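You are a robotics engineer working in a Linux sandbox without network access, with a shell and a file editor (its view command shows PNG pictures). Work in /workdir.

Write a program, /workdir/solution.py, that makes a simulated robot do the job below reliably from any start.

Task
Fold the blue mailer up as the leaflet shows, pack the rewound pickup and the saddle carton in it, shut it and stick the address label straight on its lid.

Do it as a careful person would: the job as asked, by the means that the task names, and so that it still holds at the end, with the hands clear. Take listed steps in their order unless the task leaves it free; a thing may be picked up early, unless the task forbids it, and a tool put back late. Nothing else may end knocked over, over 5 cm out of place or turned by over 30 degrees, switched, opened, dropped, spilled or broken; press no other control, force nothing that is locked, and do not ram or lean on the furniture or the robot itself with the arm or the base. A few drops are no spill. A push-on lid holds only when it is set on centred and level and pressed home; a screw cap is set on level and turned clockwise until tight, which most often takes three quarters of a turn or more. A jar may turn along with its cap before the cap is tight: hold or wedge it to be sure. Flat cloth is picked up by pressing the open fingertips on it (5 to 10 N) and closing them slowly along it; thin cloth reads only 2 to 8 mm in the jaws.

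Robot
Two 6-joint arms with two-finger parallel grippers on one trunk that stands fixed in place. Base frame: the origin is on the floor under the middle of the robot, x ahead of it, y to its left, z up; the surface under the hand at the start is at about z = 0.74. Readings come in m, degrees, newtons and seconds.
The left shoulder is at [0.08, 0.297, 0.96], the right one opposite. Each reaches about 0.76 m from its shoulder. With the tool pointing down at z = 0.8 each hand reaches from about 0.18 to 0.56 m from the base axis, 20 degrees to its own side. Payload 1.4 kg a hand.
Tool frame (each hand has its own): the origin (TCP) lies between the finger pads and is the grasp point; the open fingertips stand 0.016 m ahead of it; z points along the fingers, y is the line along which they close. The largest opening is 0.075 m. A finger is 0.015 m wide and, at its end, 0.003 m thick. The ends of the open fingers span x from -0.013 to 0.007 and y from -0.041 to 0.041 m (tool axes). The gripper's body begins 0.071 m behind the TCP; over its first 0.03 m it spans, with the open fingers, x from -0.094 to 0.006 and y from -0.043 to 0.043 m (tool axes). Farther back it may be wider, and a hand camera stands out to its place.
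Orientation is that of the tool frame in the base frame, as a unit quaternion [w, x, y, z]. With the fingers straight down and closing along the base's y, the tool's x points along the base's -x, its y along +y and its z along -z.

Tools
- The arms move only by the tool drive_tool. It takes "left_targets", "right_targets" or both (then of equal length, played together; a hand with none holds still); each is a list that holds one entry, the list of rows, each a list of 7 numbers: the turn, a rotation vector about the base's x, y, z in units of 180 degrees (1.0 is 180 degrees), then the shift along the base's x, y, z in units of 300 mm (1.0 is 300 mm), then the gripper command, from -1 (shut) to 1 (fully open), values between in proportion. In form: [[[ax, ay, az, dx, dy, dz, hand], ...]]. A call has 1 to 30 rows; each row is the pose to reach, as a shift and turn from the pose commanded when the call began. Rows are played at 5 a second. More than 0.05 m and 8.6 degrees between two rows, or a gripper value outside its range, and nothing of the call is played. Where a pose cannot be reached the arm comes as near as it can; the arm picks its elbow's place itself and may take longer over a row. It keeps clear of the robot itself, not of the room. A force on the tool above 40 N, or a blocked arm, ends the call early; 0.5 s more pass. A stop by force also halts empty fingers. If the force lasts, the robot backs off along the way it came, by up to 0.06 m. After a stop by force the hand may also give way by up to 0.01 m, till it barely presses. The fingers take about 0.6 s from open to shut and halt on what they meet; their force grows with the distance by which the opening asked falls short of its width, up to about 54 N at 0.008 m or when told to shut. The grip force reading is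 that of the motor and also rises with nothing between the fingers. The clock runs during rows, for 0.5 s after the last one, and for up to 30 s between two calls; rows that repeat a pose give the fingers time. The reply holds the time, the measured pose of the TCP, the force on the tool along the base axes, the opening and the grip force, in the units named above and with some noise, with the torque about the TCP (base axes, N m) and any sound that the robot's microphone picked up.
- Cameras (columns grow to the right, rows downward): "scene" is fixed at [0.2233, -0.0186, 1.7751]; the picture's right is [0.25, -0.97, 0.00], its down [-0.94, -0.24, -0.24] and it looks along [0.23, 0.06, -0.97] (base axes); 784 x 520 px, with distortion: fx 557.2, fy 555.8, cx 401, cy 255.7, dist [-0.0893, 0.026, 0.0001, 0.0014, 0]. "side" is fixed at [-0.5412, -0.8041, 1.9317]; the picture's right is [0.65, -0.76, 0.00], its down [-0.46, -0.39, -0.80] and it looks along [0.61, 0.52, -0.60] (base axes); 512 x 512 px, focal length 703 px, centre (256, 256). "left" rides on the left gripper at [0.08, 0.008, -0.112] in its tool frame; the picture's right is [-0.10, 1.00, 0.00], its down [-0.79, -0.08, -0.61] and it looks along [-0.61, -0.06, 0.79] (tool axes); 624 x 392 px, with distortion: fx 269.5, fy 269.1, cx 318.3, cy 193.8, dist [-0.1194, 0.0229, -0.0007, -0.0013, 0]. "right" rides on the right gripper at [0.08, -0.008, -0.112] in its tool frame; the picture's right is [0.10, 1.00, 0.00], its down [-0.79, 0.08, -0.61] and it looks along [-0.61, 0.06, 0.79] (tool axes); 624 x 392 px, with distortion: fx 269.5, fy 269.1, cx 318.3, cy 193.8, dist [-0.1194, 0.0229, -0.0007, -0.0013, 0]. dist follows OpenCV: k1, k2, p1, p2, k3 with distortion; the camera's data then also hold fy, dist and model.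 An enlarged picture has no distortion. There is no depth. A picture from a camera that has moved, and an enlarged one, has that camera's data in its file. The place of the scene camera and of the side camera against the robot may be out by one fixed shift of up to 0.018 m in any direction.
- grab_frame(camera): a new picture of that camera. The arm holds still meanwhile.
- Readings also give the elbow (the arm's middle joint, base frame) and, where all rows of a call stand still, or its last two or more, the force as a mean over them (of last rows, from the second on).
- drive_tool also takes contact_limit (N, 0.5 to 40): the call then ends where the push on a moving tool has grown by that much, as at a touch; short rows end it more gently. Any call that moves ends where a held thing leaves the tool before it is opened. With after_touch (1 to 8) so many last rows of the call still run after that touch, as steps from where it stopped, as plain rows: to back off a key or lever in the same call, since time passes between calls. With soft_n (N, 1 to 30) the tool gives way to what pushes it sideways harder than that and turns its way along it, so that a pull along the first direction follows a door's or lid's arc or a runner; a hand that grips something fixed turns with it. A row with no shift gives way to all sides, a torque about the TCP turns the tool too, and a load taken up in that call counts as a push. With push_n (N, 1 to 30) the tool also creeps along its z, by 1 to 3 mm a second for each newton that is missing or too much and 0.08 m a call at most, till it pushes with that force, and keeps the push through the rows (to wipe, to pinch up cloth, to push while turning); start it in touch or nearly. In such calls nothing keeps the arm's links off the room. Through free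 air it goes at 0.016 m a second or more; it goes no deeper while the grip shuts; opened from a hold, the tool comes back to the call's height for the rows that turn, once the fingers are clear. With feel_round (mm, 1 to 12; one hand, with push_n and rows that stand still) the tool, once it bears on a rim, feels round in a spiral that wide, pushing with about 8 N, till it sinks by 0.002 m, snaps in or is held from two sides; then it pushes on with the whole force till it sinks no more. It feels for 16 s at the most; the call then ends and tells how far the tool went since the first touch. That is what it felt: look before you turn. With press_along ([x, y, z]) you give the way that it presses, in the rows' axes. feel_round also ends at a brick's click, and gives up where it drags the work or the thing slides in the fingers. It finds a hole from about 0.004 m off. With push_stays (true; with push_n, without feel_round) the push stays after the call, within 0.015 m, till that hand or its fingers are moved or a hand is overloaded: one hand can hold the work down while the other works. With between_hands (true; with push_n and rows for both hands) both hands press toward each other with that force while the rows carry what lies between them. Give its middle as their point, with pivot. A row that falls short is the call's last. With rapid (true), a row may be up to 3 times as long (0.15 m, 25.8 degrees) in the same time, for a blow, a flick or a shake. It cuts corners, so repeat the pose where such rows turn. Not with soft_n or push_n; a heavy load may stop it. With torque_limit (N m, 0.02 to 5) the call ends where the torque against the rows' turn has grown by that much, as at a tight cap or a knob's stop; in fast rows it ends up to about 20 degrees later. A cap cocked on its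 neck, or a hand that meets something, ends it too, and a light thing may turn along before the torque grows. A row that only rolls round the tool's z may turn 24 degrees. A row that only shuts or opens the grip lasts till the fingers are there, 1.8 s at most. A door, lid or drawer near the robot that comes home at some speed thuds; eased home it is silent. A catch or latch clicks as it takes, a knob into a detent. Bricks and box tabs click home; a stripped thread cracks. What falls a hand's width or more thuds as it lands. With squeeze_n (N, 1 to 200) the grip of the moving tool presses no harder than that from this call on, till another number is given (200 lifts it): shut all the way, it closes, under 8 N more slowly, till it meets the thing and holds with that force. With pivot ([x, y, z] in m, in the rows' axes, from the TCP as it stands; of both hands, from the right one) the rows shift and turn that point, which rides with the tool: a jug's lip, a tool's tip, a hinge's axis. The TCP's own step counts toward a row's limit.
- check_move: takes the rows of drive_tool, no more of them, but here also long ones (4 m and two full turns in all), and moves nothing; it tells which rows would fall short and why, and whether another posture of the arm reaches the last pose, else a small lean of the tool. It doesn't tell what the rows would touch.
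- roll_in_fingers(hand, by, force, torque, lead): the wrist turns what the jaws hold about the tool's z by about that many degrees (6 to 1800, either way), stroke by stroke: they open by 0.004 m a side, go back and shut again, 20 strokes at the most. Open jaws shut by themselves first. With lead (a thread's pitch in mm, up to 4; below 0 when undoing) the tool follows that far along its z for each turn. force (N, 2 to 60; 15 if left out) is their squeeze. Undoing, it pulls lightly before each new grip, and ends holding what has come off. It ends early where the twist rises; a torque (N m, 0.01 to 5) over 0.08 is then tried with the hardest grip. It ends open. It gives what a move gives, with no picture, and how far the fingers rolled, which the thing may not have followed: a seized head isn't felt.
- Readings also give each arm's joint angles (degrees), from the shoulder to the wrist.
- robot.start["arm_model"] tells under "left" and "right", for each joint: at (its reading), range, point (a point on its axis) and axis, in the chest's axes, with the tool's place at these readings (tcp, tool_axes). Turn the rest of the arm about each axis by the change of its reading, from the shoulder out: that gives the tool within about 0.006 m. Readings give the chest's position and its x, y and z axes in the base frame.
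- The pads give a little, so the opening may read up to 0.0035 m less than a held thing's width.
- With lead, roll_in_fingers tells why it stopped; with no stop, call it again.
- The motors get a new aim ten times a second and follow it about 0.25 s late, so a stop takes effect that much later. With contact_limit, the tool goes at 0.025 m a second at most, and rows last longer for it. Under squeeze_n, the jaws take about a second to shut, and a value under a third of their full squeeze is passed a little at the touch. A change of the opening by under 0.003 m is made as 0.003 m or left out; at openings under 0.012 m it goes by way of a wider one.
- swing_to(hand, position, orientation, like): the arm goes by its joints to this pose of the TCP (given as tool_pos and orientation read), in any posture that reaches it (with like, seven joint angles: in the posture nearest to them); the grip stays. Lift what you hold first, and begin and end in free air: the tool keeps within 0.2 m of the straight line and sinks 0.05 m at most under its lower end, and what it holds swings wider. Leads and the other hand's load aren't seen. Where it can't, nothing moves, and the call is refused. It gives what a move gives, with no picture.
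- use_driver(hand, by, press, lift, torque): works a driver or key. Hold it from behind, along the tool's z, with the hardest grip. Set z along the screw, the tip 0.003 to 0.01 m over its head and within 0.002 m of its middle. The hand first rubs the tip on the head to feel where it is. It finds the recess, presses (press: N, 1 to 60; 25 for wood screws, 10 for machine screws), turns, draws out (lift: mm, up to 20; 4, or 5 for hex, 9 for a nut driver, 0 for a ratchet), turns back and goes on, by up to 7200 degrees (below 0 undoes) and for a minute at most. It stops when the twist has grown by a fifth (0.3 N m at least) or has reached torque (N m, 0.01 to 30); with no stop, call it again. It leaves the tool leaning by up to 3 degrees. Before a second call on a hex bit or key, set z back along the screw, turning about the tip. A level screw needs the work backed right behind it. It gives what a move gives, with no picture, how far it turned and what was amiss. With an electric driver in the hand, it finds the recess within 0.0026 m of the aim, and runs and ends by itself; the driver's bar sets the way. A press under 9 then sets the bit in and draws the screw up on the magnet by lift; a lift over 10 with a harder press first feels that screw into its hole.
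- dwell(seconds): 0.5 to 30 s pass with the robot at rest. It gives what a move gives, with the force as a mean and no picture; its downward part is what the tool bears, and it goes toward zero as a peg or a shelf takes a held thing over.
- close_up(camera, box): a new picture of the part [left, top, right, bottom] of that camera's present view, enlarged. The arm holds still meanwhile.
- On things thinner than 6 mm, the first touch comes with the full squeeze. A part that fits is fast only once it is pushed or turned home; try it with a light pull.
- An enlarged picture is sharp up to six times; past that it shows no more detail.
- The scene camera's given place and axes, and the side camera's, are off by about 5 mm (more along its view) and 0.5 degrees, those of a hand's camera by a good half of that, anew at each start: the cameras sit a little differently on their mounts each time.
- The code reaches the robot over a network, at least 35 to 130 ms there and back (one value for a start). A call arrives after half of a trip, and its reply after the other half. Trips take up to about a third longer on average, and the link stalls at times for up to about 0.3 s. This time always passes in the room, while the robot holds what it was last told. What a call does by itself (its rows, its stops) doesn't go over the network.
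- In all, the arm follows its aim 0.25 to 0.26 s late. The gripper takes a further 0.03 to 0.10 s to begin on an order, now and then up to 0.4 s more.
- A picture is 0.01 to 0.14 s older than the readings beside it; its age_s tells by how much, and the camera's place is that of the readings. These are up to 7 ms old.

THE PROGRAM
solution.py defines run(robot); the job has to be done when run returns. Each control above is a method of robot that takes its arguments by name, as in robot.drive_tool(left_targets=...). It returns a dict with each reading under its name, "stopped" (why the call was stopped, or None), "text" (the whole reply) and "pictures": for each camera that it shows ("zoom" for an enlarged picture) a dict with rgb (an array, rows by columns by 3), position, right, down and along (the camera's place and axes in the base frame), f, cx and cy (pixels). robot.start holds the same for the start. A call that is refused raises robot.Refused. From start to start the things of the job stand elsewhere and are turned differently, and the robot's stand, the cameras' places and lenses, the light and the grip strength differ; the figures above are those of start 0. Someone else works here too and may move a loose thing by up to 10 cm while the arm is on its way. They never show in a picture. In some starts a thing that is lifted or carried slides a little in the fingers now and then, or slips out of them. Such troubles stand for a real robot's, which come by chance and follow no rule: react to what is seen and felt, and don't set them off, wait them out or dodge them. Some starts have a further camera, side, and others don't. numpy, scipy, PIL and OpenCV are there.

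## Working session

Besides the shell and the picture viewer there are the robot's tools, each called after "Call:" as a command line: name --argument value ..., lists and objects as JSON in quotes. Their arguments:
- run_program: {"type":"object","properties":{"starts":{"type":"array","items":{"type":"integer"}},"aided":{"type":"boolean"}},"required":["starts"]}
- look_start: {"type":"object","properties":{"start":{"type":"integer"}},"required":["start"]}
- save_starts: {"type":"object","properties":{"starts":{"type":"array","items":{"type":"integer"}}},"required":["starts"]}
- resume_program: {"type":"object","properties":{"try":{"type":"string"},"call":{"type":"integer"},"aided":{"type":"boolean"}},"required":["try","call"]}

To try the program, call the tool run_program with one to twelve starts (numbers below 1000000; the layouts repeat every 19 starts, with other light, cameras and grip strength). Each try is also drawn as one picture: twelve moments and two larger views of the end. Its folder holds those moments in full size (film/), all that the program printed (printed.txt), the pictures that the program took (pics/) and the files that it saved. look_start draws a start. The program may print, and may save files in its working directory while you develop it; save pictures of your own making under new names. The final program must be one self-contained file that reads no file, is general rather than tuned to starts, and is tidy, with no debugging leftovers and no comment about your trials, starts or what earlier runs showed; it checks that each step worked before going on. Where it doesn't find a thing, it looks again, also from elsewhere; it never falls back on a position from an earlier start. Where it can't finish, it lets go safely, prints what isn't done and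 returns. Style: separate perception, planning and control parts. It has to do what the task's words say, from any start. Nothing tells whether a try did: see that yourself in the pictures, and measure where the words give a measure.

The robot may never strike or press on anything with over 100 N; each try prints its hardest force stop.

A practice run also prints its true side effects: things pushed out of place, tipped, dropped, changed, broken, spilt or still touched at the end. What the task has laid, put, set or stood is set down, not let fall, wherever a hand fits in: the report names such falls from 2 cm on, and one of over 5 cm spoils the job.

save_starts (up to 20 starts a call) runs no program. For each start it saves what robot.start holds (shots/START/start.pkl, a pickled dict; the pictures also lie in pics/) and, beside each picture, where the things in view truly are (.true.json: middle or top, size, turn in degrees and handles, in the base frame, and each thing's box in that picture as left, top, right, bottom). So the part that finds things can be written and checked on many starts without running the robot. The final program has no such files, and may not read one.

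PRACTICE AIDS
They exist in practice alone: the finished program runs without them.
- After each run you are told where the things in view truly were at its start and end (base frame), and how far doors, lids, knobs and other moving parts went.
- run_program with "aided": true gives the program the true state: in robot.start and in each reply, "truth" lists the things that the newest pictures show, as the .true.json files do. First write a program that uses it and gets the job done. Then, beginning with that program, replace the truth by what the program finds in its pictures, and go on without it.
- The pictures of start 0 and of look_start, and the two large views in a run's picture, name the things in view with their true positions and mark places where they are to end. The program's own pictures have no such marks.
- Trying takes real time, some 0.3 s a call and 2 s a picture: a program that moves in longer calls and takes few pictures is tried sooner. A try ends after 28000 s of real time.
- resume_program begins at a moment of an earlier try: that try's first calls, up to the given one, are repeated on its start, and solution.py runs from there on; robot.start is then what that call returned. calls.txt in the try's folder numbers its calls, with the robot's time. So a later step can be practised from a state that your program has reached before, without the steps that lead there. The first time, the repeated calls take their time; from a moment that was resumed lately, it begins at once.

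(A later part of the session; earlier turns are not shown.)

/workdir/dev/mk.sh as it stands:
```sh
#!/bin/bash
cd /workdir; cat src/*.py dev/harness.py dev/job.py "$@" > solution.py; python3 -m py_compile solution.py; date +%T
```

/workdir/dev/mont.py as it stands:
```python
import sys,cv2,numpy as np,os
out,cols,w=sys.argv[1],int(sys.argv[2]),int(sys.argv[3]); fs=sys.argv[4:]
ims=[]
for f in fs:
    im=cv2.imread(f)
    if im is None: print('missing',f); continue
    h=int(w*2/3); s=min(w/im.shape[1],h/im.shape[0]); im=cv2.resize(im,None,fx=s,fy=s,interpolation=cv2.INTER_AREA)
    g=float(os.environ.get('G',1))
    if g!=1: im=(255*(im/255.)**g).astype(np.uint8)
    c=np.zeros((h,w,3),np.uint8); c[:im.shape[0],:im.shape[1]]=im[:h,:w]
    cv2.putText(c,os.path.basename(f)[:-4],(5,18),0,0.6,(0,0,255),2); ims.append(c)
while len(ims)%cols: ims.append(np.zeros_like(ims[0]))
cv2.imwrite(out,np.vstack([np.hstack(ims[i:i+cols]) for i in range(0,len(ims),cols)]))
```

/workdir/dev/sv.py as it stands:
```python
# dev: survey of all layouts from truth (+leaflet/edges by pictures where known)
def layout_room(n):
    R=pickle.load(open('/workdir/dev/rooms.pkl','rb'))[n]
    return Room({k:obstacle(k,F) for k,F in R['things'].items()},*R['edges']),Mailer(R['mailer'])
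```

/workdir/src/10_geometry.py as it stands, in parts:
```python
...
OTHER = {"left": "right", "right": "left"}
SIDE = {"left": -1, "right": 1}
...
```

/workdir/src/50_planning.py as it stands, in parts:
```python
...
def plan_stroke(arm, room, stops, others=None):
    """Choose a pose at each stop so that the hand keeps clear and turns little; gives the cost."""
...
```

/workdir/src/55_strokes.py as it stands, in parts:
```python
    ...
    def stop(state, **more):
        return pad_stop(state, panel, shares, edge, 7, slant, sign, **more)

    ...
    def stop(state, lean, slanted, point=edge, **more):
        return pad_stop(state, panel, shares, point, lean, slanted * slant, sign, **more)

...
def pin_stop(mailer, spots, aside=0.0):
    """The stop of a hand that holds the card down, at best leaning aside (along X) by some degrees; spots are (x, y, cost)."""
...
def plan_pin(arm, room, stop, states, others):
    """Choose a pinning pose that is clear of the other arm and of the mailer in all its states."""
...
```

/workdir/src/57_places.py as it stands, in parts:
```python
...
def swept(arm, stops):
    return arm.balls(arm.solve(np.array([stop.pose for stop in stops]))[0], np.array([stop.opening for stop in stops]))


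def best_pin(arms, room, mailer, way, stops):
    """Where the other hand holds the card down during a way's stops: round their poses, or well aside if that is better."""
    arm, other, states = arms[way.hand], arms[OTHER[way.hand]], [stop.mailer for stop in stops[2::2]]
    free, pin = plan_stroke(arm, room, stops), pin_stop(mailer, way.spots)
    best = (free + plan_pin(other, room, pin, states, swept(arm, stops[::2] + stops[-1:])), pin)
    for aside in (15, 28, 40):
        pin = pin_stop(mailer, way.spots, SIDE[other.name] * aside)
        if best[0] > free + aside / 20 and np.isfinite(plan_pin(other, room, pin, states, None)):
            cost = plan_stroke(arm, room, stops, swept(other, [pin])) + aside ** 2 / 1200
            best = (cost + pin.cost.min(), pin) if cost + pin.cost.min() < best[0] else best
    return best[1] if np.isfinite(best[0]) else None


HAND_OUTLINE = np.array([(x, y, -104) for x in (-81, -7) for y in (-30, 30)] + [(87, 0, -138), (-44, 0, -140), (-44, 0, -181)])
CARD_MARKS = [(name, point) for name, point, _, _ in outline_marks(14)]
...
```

```bash
cd /workdir && cat dev/harness.py dev/job.py dev/e26.py dev/dry.py dev/fake.py
```

```text
# ---------------- dev harness
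import signal, pickle, os, time, json
np.set_printoptions(precision=1, suppress=True, linewidth=200)
def watchdog(sec):
    def boom(*a): raise RuntimeError('watchdog')
    signal.signal(signal.SIGALRM,boom); signal.alarm(sec)
SHORT={n:''.join(w[0] for w in n.split()) if ' ' in n else n for n in PANELS}
def truth_name(n):
    return n.replace('blue mailer ','').replace('wall top','top').replace(' wall','').replace('lid wing','wing').replace(' flap','')
class Spy:
    def __init__(s,robot):
        s.robot=robot; s.start=robot.start; s.n=0; s.truth={}; s.fresh=set(); s.take(robot.start); s.Refused=getattr(robot,'Refused',Exception); s.hist=[]
    def take(s,r):
        if 'truth' in r:
            s.fresh=set()
            for t in r['truth']: s.truth[truth_name(t['name'])]=t; s.fresh.add(truth_name(t['name']))
    def __getattr__(s,k):
        f=getattr(s.robot,k)
        def call(**kw):
            r=f(**kw); s.n+=1; s.take(r)
            if k!='check_move':
                extra=[l for l in r['text'].split('\n') if not l.startswith(('time','left_','right_','chest','left joints','right joints','taken','stops so far')) and 'f, cx' not in l]
                if r['stopped'] or extra: print(f'  !![{s.n}]',r['stopped'],[e[:170] for e in extra])
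            return r
        return call
    def frame(s):
        t=s.truth['blue mailer']; return flat_pose(t['centre'][0]*1000,t['centre'][1]*1000,t['yaw'],TABLE)@pose((0,-51.5*(1-cos(t.get('tilt',0))),0))
    def angles(s): return {k:t['now'] for k,t in s.truth.items() if 'now' in t and k in CREASES}
def rep(rig,M,tag=''):
    s=rig.robot; I=inverse(M); o=f'[{s.n}] {tag:9s}'
    for h in HANDS:
        t=rig.tip(h)
        if t[2,3]<880: o+=f' {h[0]}{np.round((I@t)[:3,3]).astype(int)}e{I[:3,:3]@(t-rig.aim(h))[:3,3]}F{I[:3,:3]@rig.force(h)}'.replace('  ',' ')
    if 'blue mailer' in s.truth:
        m=s.truth['blue mailer']; o+=f' M{np.round(apply(I,np.array(m["centre"])*1000)).astype(int)}y{wrap(m["yaw"]-yaw_of(M)):.0f}t{m["tilt"]}'
    print(o,' '.join(f'{SHORT[k]}{"=" if k in s.fresh else "~"}{a:.0f}' for k,a in s.angles().items() if abs(a)>0.9))
def save(view,name): cv2.imwrite(name+'.jpg',view.rgb[:,:,::-1])
def checkpoint(obj,rig,name):
    obj.last=None; spy=rig.robot; rig.robot=None; rig.reply={k:v for k,v in rig.reply.items() if k!='pictures'}
    sg=rig.calibration.sightings; rig.calibration.sightings=[]
    with open(f'ck_{name}.pkl','wb') as f: Pk(f).dump((obj,spy.n,spy.truth))
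    rig.robot=spy; rig.calibration.sightings=sg; print(f'CK {name} {spy.n}')
class Pk(pickle.Pickler):
    def persistent_id(s,o):
        if isinstance(o,type) and globals().get(o.__name__) is o and o.__module__ not in ('builtins',) and not o.__module__.startswith(('scipy','numpy')): return o.__name__
    def reducer_override(s,o):
        c=type(o)
        if globals().get(c.__name__) is c and not c.__module__.startswith(('scipy','numpy','builtins')):
            import copyreg; return copyreg._reconstructor,(c,object,None),o.__dict__
        return NotImplemented
class Un(pickle.Unpickler):
    def persistent_load(s,n): return globals()[n]
def restore(robot,path):
    obj,n,truth=Un(open(path,'rb')).load(); spy=Spy(robot); spy.n=n; spy.truth=truth|spy.truth; return obj,spy
def tool(M,p,lean,cam):
    z=-unit(lean); x=np.asarray(cam,float); x=unit(x-z*(x@z))
    return M@pose(p,np.c_[x,np.cross(z,x),z])
# ---------------- dev job
class Job(Folder):
    def __init__(s,robot): Worker.__init__(s,Spy(robot))
    def survey(s):
        v=s.rig.look('scene'); s.room=Room((),*table_edges(v)); ey=s.room.left_edge
        s.note('leaflet',find_figure(v,'leaflet',(660,0),220,np.arange(-110,-69,3))); s.note('feeder',find_figure(v,'feeder',(450,-330),220,np.arange(-150,-29,6)))
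        for n in ITEMS: s.note(n,find_figure(v,n,(400,ey-230),240,np.arange(0,180,8)))
    def observe(s,cam='scene'):
        old=s.mailer; dd=dict(s.doubts); look=s.rig.look; got=[]
        s.rig.look=lambda *a: got.append(look(*a)) or got[-1]
        t=time.time(); ok=Worker.observe(s,cam); del s.rig.look; spy=s.rig.robot; keep(s,got[0],old,dd); d=inverse(old.frame)@s.mailer.frame; A=s.mailer.angles
        if 'blue mailer' in spy.truth: s.fix=s.mailer.frame@inverse(spy.frame()) if ok and spy.truth['blue mailer']['tilt']<3 else s.fix
        T={k:a for k,a in spy.angles().items() if k in spy.fresh}
        print(f'[{spy.n}] {"seen" if ok else "UNSEEN"} {cam[0]} d{np.round(d[:3,3]).astype(int).tolist()}y{yaw_of(d):.0f}'.replace(', ',','),' '.join(f'{SHORT[k]}={a:.0f}'+(f'?{s.doubts[k]:.0f}' if s.doubts[k]>6 else '')+(f'!{T[k]:.0f}' if abs(T.get(k,a)-a)>4 else '') for k,a in A.items() if abs(a)>3.5 or abs(T.get(k,a)-a)>4))
        return ok
    def choose(s,ways,others=None):
        t=time.time()
        try: way,st=Worker.choose(s,ways,others)
        except Trouble: diagnose(s,ways,8,others); raise
        if way is getattr(s,'last',None): return way,st
        s.last=way; print(f'way {way.hand} {way.maker.__name__}{str([d for d in way.details if not isinstance(d,(dict,np.ndarray))]).replace(" ","")} {time.time()-t:.0f}s',s.attitude(sum(st,[]))); return way,st
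    def pin(s,way,stops):
        hand=OTHER[way.hand]; old=s.pins.get(hand); Worker.pin(s,way,stops)
        if old is not s.pins[hand]: s.show('pin '+s.attitude([s.pins[hand]])+' ',hand,s.pins[hand])
    def transfer(s,name,goals):
        a=s.things[name]; Worker.transfer(s,name,goals); b=s.things[name]; print('moved',name,a[:2,3],round(yaw_of(a)),'->',b[:2,3],round(yaw_of(b))); checkpoint(s,s.rig,str(s.rig.robot.n))
    def show(s,tag,hand,stop=None):
        rig=s.rig; spy=rig.robot; I=inverse(s.mailer.frame); T=I@rig.tip(hand); m=I@s.fix@spy.frame(); want=(stop.mailer if stop else s.mailer).angles
        e=I[:3,:3]@(rig.tip(hand)-stop.pose)[:3,3] if stop else np.zeros(0); r=lambda v:str(np.round(v).astype(int).tolist()).replace(' ','')
        print(f'[{spy.n}] {tag} {hand[0]}{r(T[:3,3])} e{r(e)} F{r(I[:3,:3]@rig.force(hand))} o{rig.opening(hand):.1f} M{r(m[:2,3])}y{yaw_of(m):.0f}t{spy.truth["blue mailer"]["tilt"]}',
              ' '.join(f'{SHORT[k]}={a:.0f}/{want[k]:.0f}' for k,a in spy.angles().items() if k in spy.fresh and max(abs(a-s.mailer.angles[k]),abs(a-want[k]))>4.5))
    def attitude(s,stops):
        I=inverse(s.mailer.frame); f=lambda v: f'{np.degrees(np.arctan2(v[1],v[0])):.0f}'
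        o=[f'{np.degrees(np.arccos(-T[2,2])):.0f}@{f(-T[:3,2])}c{f(T[:3,0])}' for T in (I@x.pose for x in stops)]
        o=[x for i,x in enumerate(o) if i==0 or x!=o[i-1]]
        return ' '.join(o if len(o)<7 else [o[int(i)] for i in np.linspace(0,len(o)-1,6)])
    def zoom(s,h,name,r=35): save(s.rig.look(h,s.rig.tip(h)[:3,3],r),name)
    def play(s,hand,stops,hold=1):
        every=getattr(s,'every',99)
        for i in range(0,len(stops),every):
            part=stops[i:i+every]; s.rig.follow(hand,part,hold); s.show(f'{i+len(part)}/{len(stops)}',hand,part[-1])
        if stops: s.expect(stops[-1].mailer)
    def perform(s,way,seconds=0):
        Worker.perform(s,way,seconds); checkpoint(s,s.rig,str(s.rig.robot.n))
    def way_for(s,*steps):
        c=best_way(s.rig.arms,s.room,s.mailer,steps[0](s.mailer))[0]
        if c>3.5: print('cost',round(c,1)); diagnose(s,steps[0](s.mailer),3)
        return Worker.way_for(s,*steps)
    def slide(s,goal):
        print('slide to',goal[:2,3],round(yaw_of(goal)),'from',s.mailer.frame[:2,3],round(yaw_of(s.mailer.frame))); Worker.slide(s,goal)
def keep(j,v,old,doubts):
    spy=j.rig.robot; os.makedirs('views',exist_ok=True)
    d={k:getattr(v,k) for k in ('frame','given','focal','centre','dist','hand')}; d['jpg']=cv2.imencode('.png',v.rgb)[1]
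    d|=dict(truth=j.mailer.frame,angles=j.mailer.angles|{k:a for k,a in spy.angles().items() if k in spy.fresh},fresh=set(spy.fresh),guess=(old.frame,old.angles),doubts=doubts,balls=[j.rig.balls(h)[0] for h in HANDS],things=dict(j.things))
    pickle.dump(d,open(f'views/{spy.n:03d}.pkl','wb'))
def resume(robot,path):
    j,spy=restore(robot,'/workdir/runs/'+path); j.rig.robot=spy; j.rig.reply=robot.start; j.mailer=j.mailer.folded({})
    for a in j.rig.arms.values(): a.load=NO_LOAD
    if not hasattr(j,'doubts'): j.doubts=dict.fromkeys(PANELS,2.)
    if not hasattr(j,'things'): j.things={}; j.pins={}; j.scene0=None; j.survey()
    return j
def why(arm,room,stops,others=None):
    for i,st in enumerate(stops):
        ok=np.flatnonzero(np.isfinite(st.cost)); q,js=arm.solve(st.poses[ok]); g=js>4; o=f'stop {i}: n {len(ok)} joints ok {g.sum()} (best {js.max(initial=-99):.0f})'
        if g.any():
            b=arm.balls(q[g],st.opening); sl=room.slack(b,st.mailer,st.touch,st.ignore,others); k=sl.argmax(); o+=f' room ok {(sl>-3).sum()} (best {sl.max():.1f})'
            if sl.max()<0:
                c=b[k]; parts={n:st.mailer.distances(c,[n])-BALL_RADII-(CLEAR_IN_TOUCH if n in st.touch else CLEAR) for n in PANELS if n not in st.ignore}
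                parts|={n:B.distances(c)-BALL_RADII-CLEAR for n,B in (room.blocks|{'platform':PLATFORM}).items() if n not in st.ignore}
                parts['table']=c[:,2]-BALL_RADII-TABLE-(CLEAR_IN_TOUCH if 'table' in st.touch else CLEAR)
                o+=' '+' '.join(f'{n}:{v.min():.0f}(back {BALL_BACK[v.argmin()]:.0f})' for n,v in parts.items() if v.min()<0)
            if (sl>-3).any(): continue
        print(o)
    for n in range(1,len(stops)+1):
        if not np.isfinite(plan_stroke(arm,room,stops[:n],others)): print('dies at',n-1); break
    I=inverse(stops[0].mailer.frame); f=lambda v: f'{np.degrees(np.arctan2(v[1],v[0])):.0f}'
    for k in (max(n-2,0),n-1):
        st=stops[k]; c=rate(arm,room,st,np.arange(len(st.cost)),others); o=np.argsort(c)[:8]
        print(k,np.isfinite(c).sum(),[f'{np.degrees(np.arccos(-T[2,2])):.0f}@{f(-T[:3,2])}c{f(T[:3,0])}:{x:.1f}' for T,x in zip(I@st.poses[o],c[o])])
def reason(arm,room,st,others=None):
    ok=np.flatnonzero(np.isfinite(st.cost)); q,js=arm.solve(st.poses[ok]); g=js>4
    if not g.any():
        k=js.argmax(); d=np.degrees(np.minimum(q[k]-arm.limits[:,0],arm.limits[:,1]-q[k])); return f'j{d.argmin()}:{js[k]:.0f}'
    b=arm.balls(q[g],st.opening); sl=room.slack(b,st.mailer,st.touch,st.ignore,others); c=b[sl.argmax()]
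    if sl.max()>-3: return 'turn'
    parts={SHORT.get(n,n):st.mailer.distances(c,[n])-BALL_RADII-(CLEAR_IN_TOUCH if n in st.touch else CLEAR) for n in PANELS if n not in st.ignore}
    parts|={n:B.distances(c)-BALL_RADII-(14 if n=='platform' else CLEAR) for n,B in (room.blocks|{'platform':PLATFORM}).items() if n not in st.ignore}
    parts['table']=c[:,2]-BALL_RADII-TABLE-(CLEAR_IN_TOUCH if 'table' in st.touch else CLEAR)
    n=min(parts,key=lambda n:parts[n].min()); return f'{n}:{parts[n].min():.0f}b{BALL_BACK[parts[n].argmin()]:.0f}'
def diagnose(j,ways,n=8,others=None):
    got=[]
    for w in ways:
        k,h,c=[d for d in w.details if not isinstance(d,(dict,np.ndarray))],w.hand,w.cost
        stops=sum(w.strokes(j.mailer),[]); arm=j.rig.arms[h]
        bad=[i for i,st in enumerate(stops) if not np.isfinite(rate(arm,j.room,st,np.flatnonzero(np.isfinite(st.cost)),others)).any()]
        got.append((len(bad)+c/10,h,k,bad,stops))
    for _,h,k,bad,stops in sorted(got,key=lambda g:g[0])[:n]:
        print(h[0],k,len(stops),' '.join(f'{i}={reason(j.rig.arms[h],j.room,stops[i],others)}' for i in bad[:7]) or f'{plan_stroke(j.rig.arms[h],j.room,stops,others):.1f}')
def run(robot):
    watchdog(900)
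    j=resume(robot,'050_start3/ck_154.pkl'); rig=j.rig; spy=rig.robot; j.every=99
    j.mailer=j.mailer.folded({'left outer':0,'left top':26,'left inner':0})
    way=j.way_for(functools.partial(roll_ways, side='left')); take,there,back=j.choose([way])[1]
    j.pin(way,take+there+back); j.approach('left',take+there+back);j.mailer=j.mailer.folded({'left outer':0,'left top':26,'left inner':0}); take,there,back=j.choose([way],j.pinning('left'))[1]
    j.play('left',take); j.every=2; j.play('left',there[:10]); checkpoint(j,rig,'curl')
    j.every=1; j.play('left',there[10:],3)
    rig.wait(2); j.show('wait','left'); print(rig.reply['left_grasp_force']); j.zoom('left','a',50); save(rig.look('right'),'b')
    j.play('left',back); j.observe('left')
import sys
exec(open('/workdir/solution.py').read()); exec(open('/workdir/dev/fake.py').read()); exec(open('/workdir/dev/sv.py').read())
os.makedirs('/tmp/dry',exist_ok=True); os.chdir('/tmp/dry'); N=int(sys.argv[1])
def resume(robot,path):
    job,spy=restore(robot,'/workdir/runs/'+path); job.rig.robot=spy; job.mailer=job.mailer.folded({})
    robot.r=robot.r|{k:v for k,v in job.rig.reply.items() if k not in('truth','text')}; spy.truth=Un(open('/workdir/runs/'+path,'rb')).load()[2]
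    if not hasattr(job,'things'): job.things={}; job.pins={}; job.room=layout_room(N)[0]; job.things=pickle.load(open('/workdir/dev/rooms.pkl','rb'))[N]['things']
    if not hasattr(job,'doubts'): job.doubts=dict.fromkeys(PANELS,2.)
    for a in job.rig.arms.values(): a.load=NO_LOAD
    return job
Rig.look=Job.zoom=Job.show=lambda *a,**k:None
def _obs(s,*a): s.doubts=dict.fromkeys(PANELS,2.); return True
Job.observe=_obs
Rig.tip=lambda s,h: s.want[h] if h in getattr(s,'want',{}) else s.read_tip(h)
_follow=Rig.follow_together
def follow(s,strokes,*a,**k):
    r=_follow(s,strokes,*a,**k); s.want=getattr(s,'want',{})|{h:st[-1].pose for h,st in strokes.items()}; return r
Rig.follow_together=follow
def checkpoint(*a): pass
f=Fake(N); run(f); print('sim s',f.rows/5)
class Fake:
    """Perfect tracking, no physics, no pictures."""
    def __init__(s,n):
        import glob
        s.start=pickle.load(open(f'/workdir/shots/{n}/start.pkl','rb')); t={}
        for f in glob.glob(f'/workdir/shots/{n}/pics/*.true.json'):
            d=json.load(open(f))
            for x in (d if isinstance(d,list) else d.get('things',d)): t[x['name']]=x
        s.start['truth']=list(t.values()); s.r={k:v for k,v in s.start.items() if k not in('pictures','truth')}; s.r['text']='time'; s.rows=0
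    def drive_tool(s,**kw):
        for h in HANDS:
            if h+'_targets' in kw:
                rows=np.array(kw[h+'_targets'][0]); s.rows+=len(rows); r=rows[-1]; w,x,y,z=s.r[h+'_orientation']
                q=(Rotation.from_rotvec(r[:3]*np.pi)*Rotation.from_quat([x,y,z,w])).as_quat()
                s.r=s.r|{h+'_orientation':[q[3],*q[:3]],h+'_tool_pos':np.array(s.r[h+'_tool_pos'])+r[3:6]*.3,h+'_opening':(r[6]+1)*.0375}
        return s.r
    def dwell(s,seconds): s.rows+=5*seconds; return s.r
def fake_job(n):
    j=Job(Fake(n)); j.mailer=Mailer(j.rig.robot.frame()); j.fix=np.eye(4); j.truth_blocks()
    for h in HANDS: j.park(h)
    return j
```

```bash
cd /workdir && cat src/45_tracking.py; ls start0/pics runs/050_start3 runs/050_start3/pics | head -80; ls *.png *.jpg 2>/dev/null | head -50
```

```text
# ======================================================================================
# Perception: the mailer as it is being folded
# ======================================================================================

NAMES = list(PANELS)
MARK_PANEL, MARK_POINT, MARK_OUTWARD, MARK_CUT = (np.array(column) for column in zip(
    *((NAMES.index(name), *rest) for name, *rest in outline_marks(4))))
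MARK_FLUTED = MARK_CUT & (np.abs(MARK_OUTWARD[:, 1]) > 0.5)


def carries(crease, name):
    """Whether a panel moves when a crease is bent."""
    return name is not None and (name == crease or carries(crease, PANELS[name].parent))


MARK_MOVED_BY = np.array([[carries(crease, name) for crease in NAMES] for name in NAMES])[MARK_PANEL]


def card_depths(mailer, eye, rays):
    """How far each ray from an eye goes before it meets the card."""
    depths = np.full(len(rays), np.inf)
    for name, frame in mailer.panel_frames().items():
        start, ways = apply(inverse(frame), eye), rays @ frame[:3, :3]
        far = (CARD / 2 - start[2]) / (ways[:, 2] + 1e-9)
        inside = ((start[:2] + far[:, None] * ways[:, :2]) @ PANELS[name].normals.T < PANELS[name].limits).all(1)
        depths = np.where(inside & (far > 0), np.minimum(depths, far), depths)
    return depths


def hidden_by(spheres, eye, rays, depths):
    """Which rays pass through one of the spheres (x, y, z, radius) before they end."""
    along = rays @ (spheres[:, :3] - eye).T
    beside = ((spheres[:, :3] - eye) ** 2).sum(1) - along ** 2
    return ((beside < (spheres[:, 3] + 0.012 * along) ** 2) & (along > 1.2 * spheres[:, 3]) & (along < depths[:, None] + spheres[:, 3])).any(1)


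class Edges:
    """The mailer's edges that a camera should see, and the evidence for each to either side of it in the picture."""

    def __init__(self, view, mailer, spheres, reach, chosen=True):
        eye, marks = view.frame[:3, 3], np.flatnonzero(chosen & np.ones(len(MARK_CUT), bool))
        frames = np.array(list(mailer.panel_frames().values()))[MARK_PANEL[marks]]
        middle = (frames[:, :3, :3] @ MARK_POINT[marks, :, None])[..., 0] + frames[:, :3, 3]
        outward, up = (frames[:, :3, :3] @ MARK_OUTWARD[marks, :, None])[..., 0], frames[:, :3, 2]
        facing = np.sign(((eye - middle) * up).sum(1))[:, None] * up
        rim = (unit(eye - middle) * outward).sum(1)
        points = middle + facing * np.where(MARK_CUT[marks] & ~MARK_FLUTED[marks] & (rim > 0), -CARD / 2, CARD / 2)[:, None]
        pixels, normals = edge_normals(view, points, outward - 0.02 * facing, np.cross(outward, up))
        depths, rays = np.linalg.norm(points - eye, axis=1), unit(points - eye)
        seen = view.shows(points, 4) & (rays @ view.frame[:3, 2] > 0.45) & (card_depths(mailer, eye, rays) > depths - 6)
        seen &= (np.abs((rays * up).sum(1)) > 0.06) & ~hidden_by(spheres, eye, rays, depths)
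        bare = np.isinf(card_depths(mailer, eye, view.rays(pixels + 3 * normals)))
        stark = bare | (MARK_FLUTED[marks] & (rim * CARD * view.focal[0] / depths > 2))
        neighbours = np.array([mailer.angles[name] for name in NAMES])[MARK_PANEL[marks]]
        on_own_crease = (MARK_OUTWARD[marks] * np.array([PANELS[name].outward for name in NAMES])[MARK_PANEL[marks]]).sum(1) < -0.9
        seen &= stark | MARK_CUT[marks] | (on_own_crease & (neighbours > 20))
        self.marks, self.points, self.pixels, self.normals, self.stark = (a[seen] for a in (marks, points, pixels, normals, stark))
        self.offsets = np.arange(-int(reach), int(reach) + 0.1, 0.5)
        self.evidence = np.zeros((len(self.marks), len(self.offsets)))
        if len(self.marks):
            places = self.pixels[:, None] + self.normals[:, None] * np.arange(-int(reach) - 1.5, int(reach) + 1.6, 0.5)[:, None]
            blue, shade = sample(view.blue, places), np.log(sample(view.smooth, places)[..., 2])
            (inside, outside), step = (blue[:, :-6], blue[:, 6:]), np.abs(shade[:, :-6] - shade[:, 6:])
            self.evidence = np.nan_to_num((inside > 0.12) * np.where(
                self.stark[:, None], np.clip((inside - outside) / 0.4 - 0.15, 0, 1.5) * (outside < 0.25),
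                np.clip(step / 0.25 - 0.2, 0, 0.6) * (outside > 0.12))) ** 2

    def matches(self, width):
        """For each edge point, the likeliest offset of its picture within a width, and the trust in that."""
        weights = self.evidence * np.exp(-0.5 * (self.offsets / width) ** 2)
        total = weights.sum(1)
        return weights @ self.offsets / (total + 1e-9), total / (total + 0.7)

    def support(self, width):
        """How much speaks for these edges, less what their absence speaks against them."""
        return (self.matches(width)[1] - np.where(self.stark, 0.35, 0.1)).sum()


def track_mailer(view, mailer, spheres, doubts, shift):
    """Fit the mailer's pose, as this camera has it, and its creases to a picture.

    The doubts tell by how many degrees each crease may be off, the shift by how far the whole may be."""
    spread = np.r_[shift, shift, 3, 1, 1, shift / 3, [doubts[name] for name in NAMES]]
    distance = np.linalg.norm(mailer.point(0, 0, 20) - view.frame[:3, 3])
    guess, x = mailer, np.zeros(len(spread))
    for width in np.geomspace(max(1.2 * shift * view.focal[0] / distance, 3), 1.5, 14):
        edges = Edges(view, mailer, spheres, 2.5 * width + 1)
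        offsets, trust = edges.matches(width)
        slopes = np.stack([((view.project(edges.points + way) - edges.pixels) * edges.normals).sum(1) for way in np.eye(3)], 1)
        frames = [guess.frame] * 3 + list(mailer.panel_frames().values())
        hinges = [(np.zeros(3), way) for way in np.eye(3)] + [(panel.hinge, panel.axis) for panel in PANELS.values()]
        turns = np.stack([(np.cross(frame[:3, :3] @ axis, edges.points - apply(frame, hinge)) * slopes).sum(1)
                          for frame, (hinge, axis) in zip(frames, hinges)], 1)
        turns[:, 3:] *= MARK_MOVED_BY[edges.marks]
        jacobian = np.c_[slopes @ guess.frame[:3, :3], np.radians(turns)]
        weighted = jacobian.T * trust / (2 + width) ** 2
        information = weighted @ jacobian + np.diag(spread ** -2.0)
        x += np.linalg.solve(information, weighted @ offsets - x / spread ** 2)
        mailer = Mailer(guess.frame @ small_motion(x), {name: guess.angles[name] + more for name, more in zip(NAMES, x[6:])})
    return Sight(mailer, Edges(view, mailer, spheres, 5), np.sqrt(np.diag(np.linalg.inv(information))), x / spread)


class Sight:
    """The mailer as fitted to a picture, with how well it fits and how sure each crease's angle is."""

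    def __init__(self, mailer, edges, errors, surprise):
        self.mailer, self.doubts, self.place_doubt = mailer, dict(zip(NAMES, errors[6:])), errors[:2].max()
        self.score = edges.support(1.5) - np.minimum(surprise ** 2, 9).sum() / 2
        matched = edges.matches(1.5)[1][edges.stark] > 0.3
        self.good = matched.sum() > 30 and matched.mean() > 0.65

    def levelled(self, about):
        """The mailer laid level again, turned about a point."""
        frame = self.mailer.frame
        axes = turn(Z, yaw_of(frame))
        return self.mailer.moved(pose(about - axes @ apply(inverse(frame), about), axes))


def scan_crease(view, mailer, spheres, name):
    """The angle of one crease that a picture supports best, wherever the crease is believed to be."""
    angles, marks = np.arange(0, 161, 4), MARK_MOVED_BY[:, NAMES.index(name)]
    support = [Edges(view, mailer.folded({name: angle}), spheres, 7, marks).support(2.5) for angle in angles]
    return angles[np.argmax(support - np.abs(angles - mailer.angles[name]) / 30)]


def see_mailer(view, mailer, spheres, doubts):
    """The best fit from several first guesses; creases that are much in doubt are searched all round."""
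    def best(*sights):
        return max(sights, key=lambda sight: sight.score)

    sight = best(*(track_mailer(view, mailer, spheres, doubts, shift) for shift in (4, 10)))
    if not sight.good:
        sight = best(sight, *(track_mailer(view, mailer.moved(mailer.frame @ flat_pose(*step, 0)), spheres, doubts, 12)
                              for step in itertools.product((-22, 0, 22), (-22, 0, 22), (-7, 7))))
    for name in [name for name in CREASES if doubts[name] > 9]:
        angle = scan_crease(view, sight.mailer, spheres, name)
        if abs(angle - sight.mailer.angles[name]) > 8:
            other = track_mailer(view, sight.mailer.folded({name: angle}), spheres, doubts, 4)
            sight = other if other.score > sight.score + 3 else sight
    return sight
runs/050_start3:
calls.txt
ck_112.pkl
ck_119.pkl
ck_130.pkl
ck_137.pkl
ck_154.pkl
ck_176.pkl
film
film.png
pics
printed.txt
solution.py
views

runs/050_start3/pics:
135_right.json
135_right.png
142_left.json
142_left.png
147_left.json
147_left.png
150_left.json
150_left.png
155_left.json
155_left.png
162_right.json
162_right.png
168_right.json
168_right.png
170_right.json
170_right.png
176_right.json
176_right.png
183_left.json
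183_left.png
194_left.json
194_left.png
200_left.json
200_left.png
218_left.json
218_left.png
222_zoom.json
222_zoom.png

start0/pics:
000_left.json
000_left.png
000_right.json
000_right.png
000_scene.json
000_scene.png
000_side.json
000_side.png
```

View /workdir/start0/pics/000_scene.png

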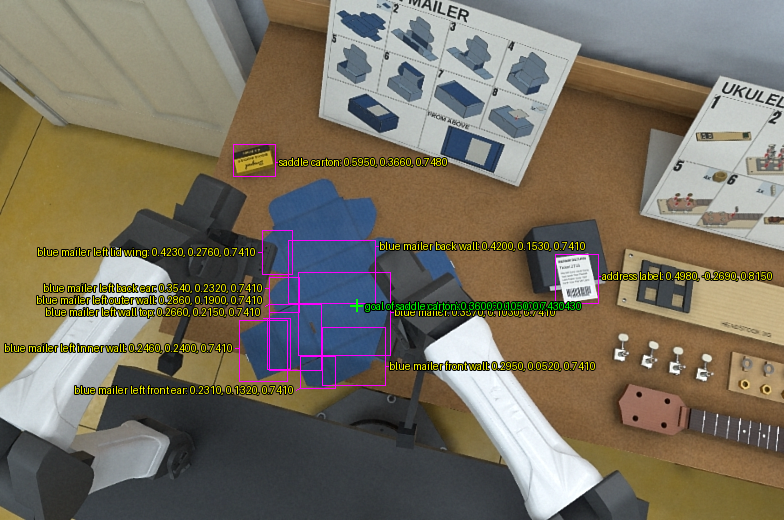

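```bash
cd /workdir && ls runs/050_start3/film runs/051*/ runs/051*/pics; cut -c1-220 runs/050_start3/printed.txt | tail -48; echo; cut -c1-220 runs/051*/printed.txt | tail -30
```

```text
runs/050_start3/film:
00_286s.png
01_304s.png
02_324s.png
03_324s.png
04_345s.png
05_365s.png
06_388s.png
07_410s.png
08_434s.png
09_434s.png
10_457s.png
11_479s.png

runs/051_start3/:
a.jpg
b.jpg
c.jpg
calls.txt
ck_curl.pkl
d.jpg
film
film.png
pics
printed.txt
solution.py
views

runs/051_start3/pics:
195_left.json
195_left.png
201_left.json
201_left.png
209_zoom.json
209_zoom.png
210_right.json
210_right.png
214_zoom.json
214_zoom.png
215_right.json
215_right.png
[127] 7/7 r[51,30,12] e[1,-1,-3] F[1,0,0] o0.0 M[0,0]y0t0 rbe=148/152 back=74/84 lbe=74/77
[129] 4/4 r[100,26,30] e[-2,0,-3] F[0,0,-2] o0.0 M[0,0]y0t0 rbe=85/88 back=69/65 lbe=74/77
[130] seen r d[2,-1,0]y-0 front=80 back=68 lfe=87 lbe=77 rbe=84
CK 130 130
way right ear_stroke['front','right'] 0s 36@-30c-152 24@-0c-156
[132] seen r d[-2,1,-1]y0 front=79 back=69 lfe=87 lbe=77 rbe=83
[133] 2/2 r[116,-64,16] e[-1,-1,0] F[0,-1,-2] o0.0 M[0,0]y-0t0 lbe=74/77
[134] 7/7 r[54,-33,11] e[4,-3,-4] F[1,0,2] o0.0 M[0,0]y-0t0 rfe=151/152 front=77/84 lbe=74/77
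[136] 4/4 r[102,-19,24] e[-1,1,-2] F[-1,1,0] o0.0 M[0,0]y-0t0 rfe=88/88 front=77/79 lbe=74/77
[137] seen r d[-1,2,1]y-1 front=77 back=72 lfe=87 lbe=77 rfe=84 rbe=82
CK 137 137
way left pry_stroke['leftinner',(-204.3,-22),62,0,-1] 0s 7@-180c-90
[141] pin 12@-90c-22  r[49,-5,1] e[4,-5,-3] F[1,0,21] o0.0 M[0,0]y0t0 rfe=88/84 rbe=85/82 back=69/72 lbe=74/77
[143] seen l d[1,2,-2]y0 front=77 back=71 lfe=87 lbe=73 rfe=84 rbe=82
[144] 1/4 l[-191,-22,28] e[-2,0,1] F[-1,-2,0] o42.8 M[0,0]y-0t0 rfe=88/84 rbe=85/82
[145] 2/4 l[-191,-24,3] e[-3,-2,0] F[-1,-1,4] o42.8 M[0,0]y-0t0 rfe=88/84 rbe=85/82
[146] 3/4 l[-179,-24,4] e[-2,-2,1] F[-7,0,4] o43.6 M[0,0]y-0t0 rfe=88/84 rbe=85/82
[147] 4/4 l[-179,-24,4] e[-2,-2,1] F[-7,0,5] o43.6 M[0,0]y-0t0 rfe=88/84 rbe=85/82
[148] 1/5 l[-179,-25,10] e[-1,-3,-1] F[-6,0,-1] o43.6 M[0,0]y-0t0 rfe=88/84 rbe=85/82 lo=2/2
[149] 2/5 l[-176,-25,25] e[-1,-3,-4] F[-7,-1,0] o43.6 M[1,0]y-0t0 rfe=88/84 rbe=85/82 lo=3/8 lt=8/7 li=8/4
[150] 3/5 l[-167,-25,44] e[2,-3,-2] F[-4,-1,1] o43.6 M[1,0]y-0t0 rfe=88/84 rbe=85/82 lo=3/14 lt=21/11 li=15/7
[151] 4/5 l[-145,-24,61] e[13,-2,-4] F[-5,-6,2] o43.2 M[1,0]y-0t0 rfe=88/84 rbe=85/82 lo=2/21 lt=50/15 li=14/11
[152] 5/5 l[-128,-24,75] e[14,-2,-7] F[-3,-3,0] o43.2 M[1,0]y-0t0 rfe=88/84 rbe=85/82 lo=12/28 lt=58/19 li=12/14
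[153] 1/1 l[-147,-24,92] e[2,-2,-3] F[-2,-3,-2] o42.8 M[1,0]y-0t0 rfe=88/84 rbe=85/82 lo=0/12 lt=26/7 li=-0/4
[154] seen l d[0,3,-1]y2 front=76 back=71 lfe=85 lbe=73 lo=4 lt=13?9!26 li=10?9!-0 rfe=84 rbe=82
CK 154 154
way left roll_stroke['left',-1] 0s 55@-168c-82 56@-168c-82 57@-168c-82 38@-164c-84 26@-157c-86 20@-90c-90
[157] pin 36@-10c-25  r[29,-4,5] e[4,-4,-2] F[0,-2,22] o0.0 M[0,0]y-0t0 rfe=88/84 rbe=85/82 lo=0/4 lt=26/13 li=-0/10
[159] seen l d[-2,0,0]y-1 front=76 back=69 lfe=85 lbe=74 lt=13?6!26 li=11?7!-0 rfe=84 rbe=81
[160] 1/2 l[-218,-1,23] e[-1,-1,0] F[1,-1,1] o0.0 M[0,0]y0t0 rfe=88/84 rbe=85/81 lt=26/13 li=-0/11
[161] 2/2 l[-196,1,18] e[0,1,3] F[0,0,1] o0.0 M[0,0]y0t0 rfe=88/84 rbe=85/81 lt=26/13 li=-0/11
[162] 1/11 l[-178,0,54] e[-1,0,-2] F[0,2,-1] o0.0 M[0,0]y0t0 rfe=88/84 rbe=85/81 lo=10/22 lt=38/13 li=4/11
[163] 2/11 l[-162,0,62] e[-1,0,-3] F[-1,1,-1] o19.8 M[0,0]y0t0 rfe=88/84 rbe=85/81 lo=17/33 lt=50/18 li=8/18
[164] 3/11 l[-136,1,69] e[-1,1,2] F[-2,0,2] o45.4 M[0,0]y0t0 rfe=88/84 rbe=84/81 lo=34/45 lt=58/28 li=10/28
[165] 4/11 l[-107,0,68] e[-2,0,1] F[-2,-2,2] o42.5 M[0,0]y0t0 rfe=88/84 rbe=84/81 lo=52/56 lt=64/38 li=10/38
[166] 5/11 l[-88,0,75] e[2,0,9] F[-3,-2,3] o45.4 M[0,0]y0t0 rfe=88/84 rbe=84/81 lo=70/67 lt=54/40 lbe=81/74 li=7/40
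[167] 6/11 l[-70,0,71] e[6,0,9] F[-1,-2,2] o45.4 M[0,0]y0t0 rfe=88/84 rbe=84/81 lfe=88/85 lo=86/79 lt=55/42 lbe=88/79 li=7/42
[168] 7/11 l[-62,-1,60] e[0,-1,3] F[-3,-2,2] o45.4 M[0,0]y0t0 rfe=88/84 rbe=84/81 lfe=92/91 lo=89/91 lt=62/44 lbe=94/91 li=23/44
[169] 8/11 l[-60,0,52] e[3,0,5] F[-3,-3,3] o42.5 M[0,0]y0t0 rfe=88/84 rbe=84/81 lfe=96/91 lo=90/91 lt=66/56 lbe=98/91 li=41/56
[170] 9/11 l[-64,0,44] e[4,0,10] F[1,2,5] o32.8 M[0,0]y0t0 rfe=88/84 rbe=84/81 lfe=97/91 lo=92/91 lt=57/70 lbe=98/91 li=76/70
  !![171] stopped in row 3 (left hand): the held thing left the tool; the commanded pose is now the measured one ['stopped in row 3 (left hand): the held thing left the tool; the commanded pose is now the measured one']
[171] 10/11 l[-72,1,43] e[2,1,17] F[0,0,1] o18.7 M[0,0]y0t0 rfe=88/84 rbe=84/81 lfe=91/91 lo=90/91 lt=50/81 lbe=92/91 li=106/81
[172] 11/11 l[-75,3,42] e[5,3,20] F[1,0,11] o13.3 M[1,1]y-1t0 rfe=88/84 rbe=84/81 lfe=89/90 lo=90/90 lt=49/90 lbe=90/90 li=117/90
[174] 1/2 l[-71,5,36] e[9,5,14] F[-1,-2,5] o23.8 M[0,1]y-1t0 rfe=88/84 rbe=84/81 lt=47/90 li=106/90
[175] 2/2 l[-80,-3,66] e[0,-3,-6] F[-1,-2,-3] o23.8 M[-2,-1]y0t0 rfe=88/84 rbe=84/81 lfe=87/90 lo=82/90 lt=39/90 lbe=86/90 li=76/90
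[176] seen l d[1,-4,3]y0 front=77 back=67 lfe=83 lbe=90?12!86 lo=81 lt=31?6!39 li=84!75 rfe=88 rbe=81
CK 176 176
[180] seen s d[-5,20,-1]y-7 front=87 back=69 lfe=83 lbe=92?12 lo=98 lt=34 li=84 rfe=88 rbe=88 ro=-4

way left roll_stroke['left',-1] 0s 55@-168c-82 56@-168c-82 57@-168c-82 38@-164c-84 26@-157c-86 20@-90c-90
[157] pin 36@-10c-25  r[30,-5,4] e[5,-5,-3] F[1,0,21] o0.0 M[0,0]y-0t0 rfe=88/84 rbe=85/82 lo=0/4 lt=26/13 li=-0/10
[159] seen l d[-2,0,0]y-1 front=76 back=69 lfe=85 lbe=74 lt=13?6!26 li=11?7!-0 rfe=84 rbe=81
[160] 2/2 l[-197,1,18] e[-1,1,3] F[-2,2,-3] o0.0 M[0,0]y-0t0 rfe=88/84 rbe=85/81 lt=26/13 li=-0/11
[161] 8/8 l[-72,-2,61] e[-9,-2,13] F[-5,-3,8] o41.8 M[0,0]y-0t0 rfe=88/84 front=84/76 rbe=84/81 lfe=147/91 back=72/69 lo=60/91 lt=108/56 lbe=130/91 li=4/56
CK curl 161
[162] 1/3 l[-65,-1,58] e[2,-1,24] F[-2,-2,15] o32.0 M[0,0]y-0t0 rfe=88/84 rbe=84/81 lfe=150/91 back=74/69 lo=66/91 lt=115/70 lbe=147/91 li=-1/70
[163] 2/3 l[-76,-3,23] e[-2,-3,-3] F[0,0,3] o20.2 M[0,0]y-0t0 rfe=88/84 front=70/76 rbe=84/81 lfe=118/91 lo=17/91 lt=157/81 lbe=116/91 li=8/81
[164] 3/3 l[-81,-2,20] e[-1,-2,-2] F[2,1,3] o0.0 M[0,0]y-0t0 rfe=88/84 front=70/76 rbe=84/81 lfe=115/90 lo=13/90 lt=157/90 lbe=114/90 li=12/90
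[165] wait l[-81,-2,20] e[] F[1,1,2] o0.0 M[0,0]y-0t0 rfe=88/84 front=70/76 rbe=84/81 lfe=115/90 lo=13/90 lt=157/90 lbe=114/90 li=12/90
41.9
[168] 1/1 l[-83,-4,15] e[-3,-4,-7] F[0,-1,4] o14.4 M[0,0]y-0t0 rfe=88/84 front=70/76 rbe=84/81 lfe=112/90 lo=7/90 lt=156/90 lbe=111/90 li=18/90
0.1
[169] 1/1 l[-81,-3,14] e[-1,-3,-8] F[1,0,5] o8.6 M[0,0]y-0t0 rfe=88/84 front=70/76 rbe=84/81 lfe=110/90 lo=5/90 lt=156/90 lbe=110/90 li=19/90
1.5
[170] 1/1 l[-81,-4,13] e[-1,-4,-9] F[0,0,4] o0.0 M[0,0]y-0t0 rfe=88/84 front=70/76 rbe=84/81 lfe=111/90 lo=5/90 lt=155/90 lbe=110/90 li=20/90
42.2
```

```bash
cd /workdir && G=0.7 python3 dev/mont.py /tmp/m.png 2 620 runs/050_start3/pics/194_left.png runs/050_start3/pics/200_left.png runs/050_start3/pics/218_left.png runs/050_start3/pics/222_zoom.png
```

```text
(no output)
```

View /tmp/m.png

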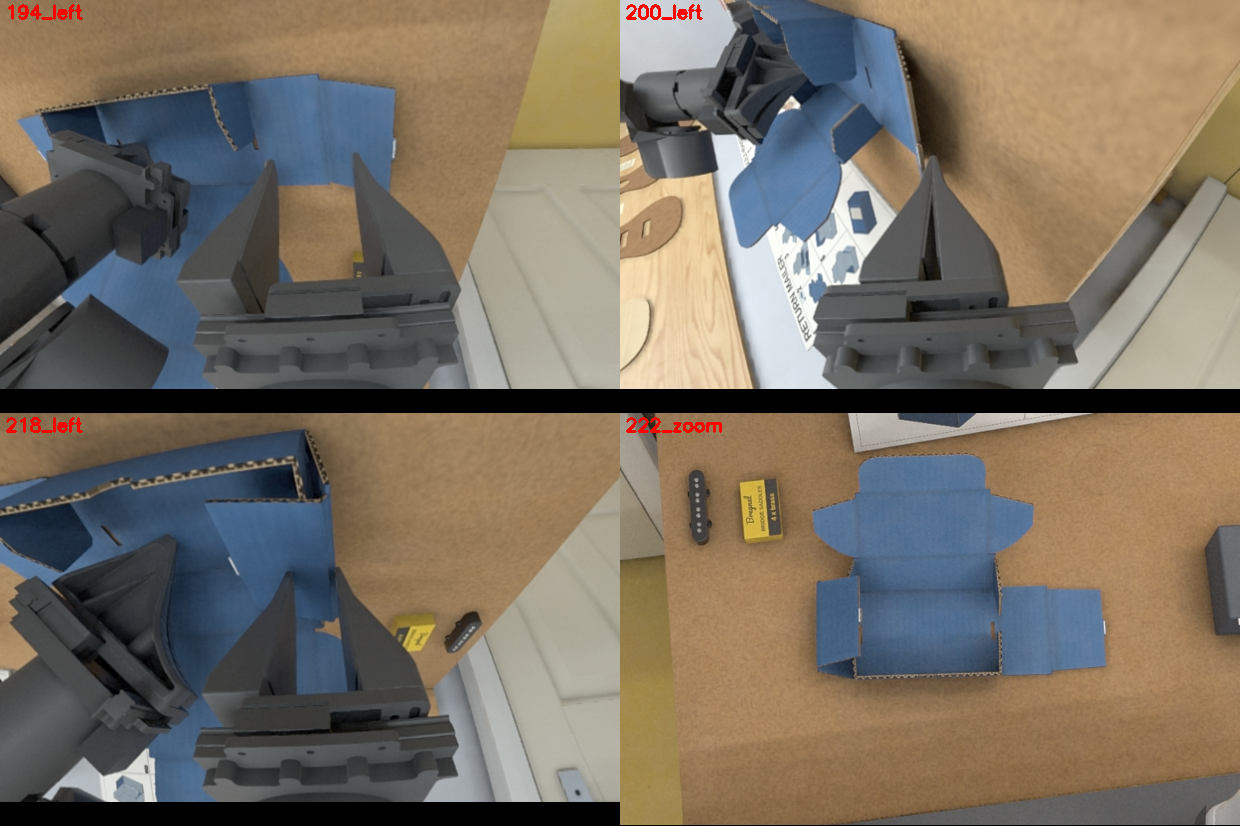

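```bash
cd /workdir && python3 - <<'EOF'
import re
p='src/57_places.py'; s=open(p).read()
old=s[s.index('def best_pin('):s.index('HAND_OUTLINE =')]
new='''def best_pin(arms, room, mailer, way, stops):
    """Where the other hand holds the card down during a way's stops: round their poses, or well aside if that is better."""
    arm, other, states = arms[way.hand], arms[OTHER[way.hand]], [stop.mailer for stop in stops[2::2]]
    free, path, best = plan_stroke(arm, room, stops), swept(arm, stops), (np.inf, None)
    for aside in (0, 15, 28, 40):
        pin = pin_stop(mailer, way.spots, SIDE[other.name] * aside)
        if best[0] > free + aside / 20:
            cost = plan_pin(other, room, pin, states, None if aside else path) + aside ** 2 / 1200
            if cost + free < best[0]:
                best = min(best, (cost + plan_stroke(arm, room, stops, swept(other, [pin])), pin), key=lambda entry: entry[0])
    return best[1]


'''
s=s.replace(old,new); open(p,'w').write(s)
EOF
dev/mk.sh dev/e26.py; python3 dev/dry.py 3
```

```text
23:57:24
way left roll_stroke['left',-1] 0s 57@-168c-82 59@-168c-81 61@-168c-81 51@-154c-75 37@-146c-79 20@-90c-90
0.0Traceback (most recent call last):
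  File "/workdir/dev/dry.py", line 20, in <module>
    f=Fake(N); run(f); print('sim s',f.rows/5)
               ~~~^^^
  File "<string>", line 2022, in run
  File "<string>", line 1895, in save
AttributeError: 'NoneType' object has no attribute 'rgb'
```

```bash
cd /workdir && sed -i 's/^Rig.look=Job.zoom=Job.show=lambda/save=Rig.look=Job.zoom=Job.show=lambda/' dev/dry.py && python3 dev/dry.py 3 | tail -3
```

```text
way left roll_stroke['left',-1] 0s 57@-168c-82 59@-168c-81 61@-168c-81 51@-154c-75 37@-146c-79 20@-90c-90
0.0
sim s 28.8
```

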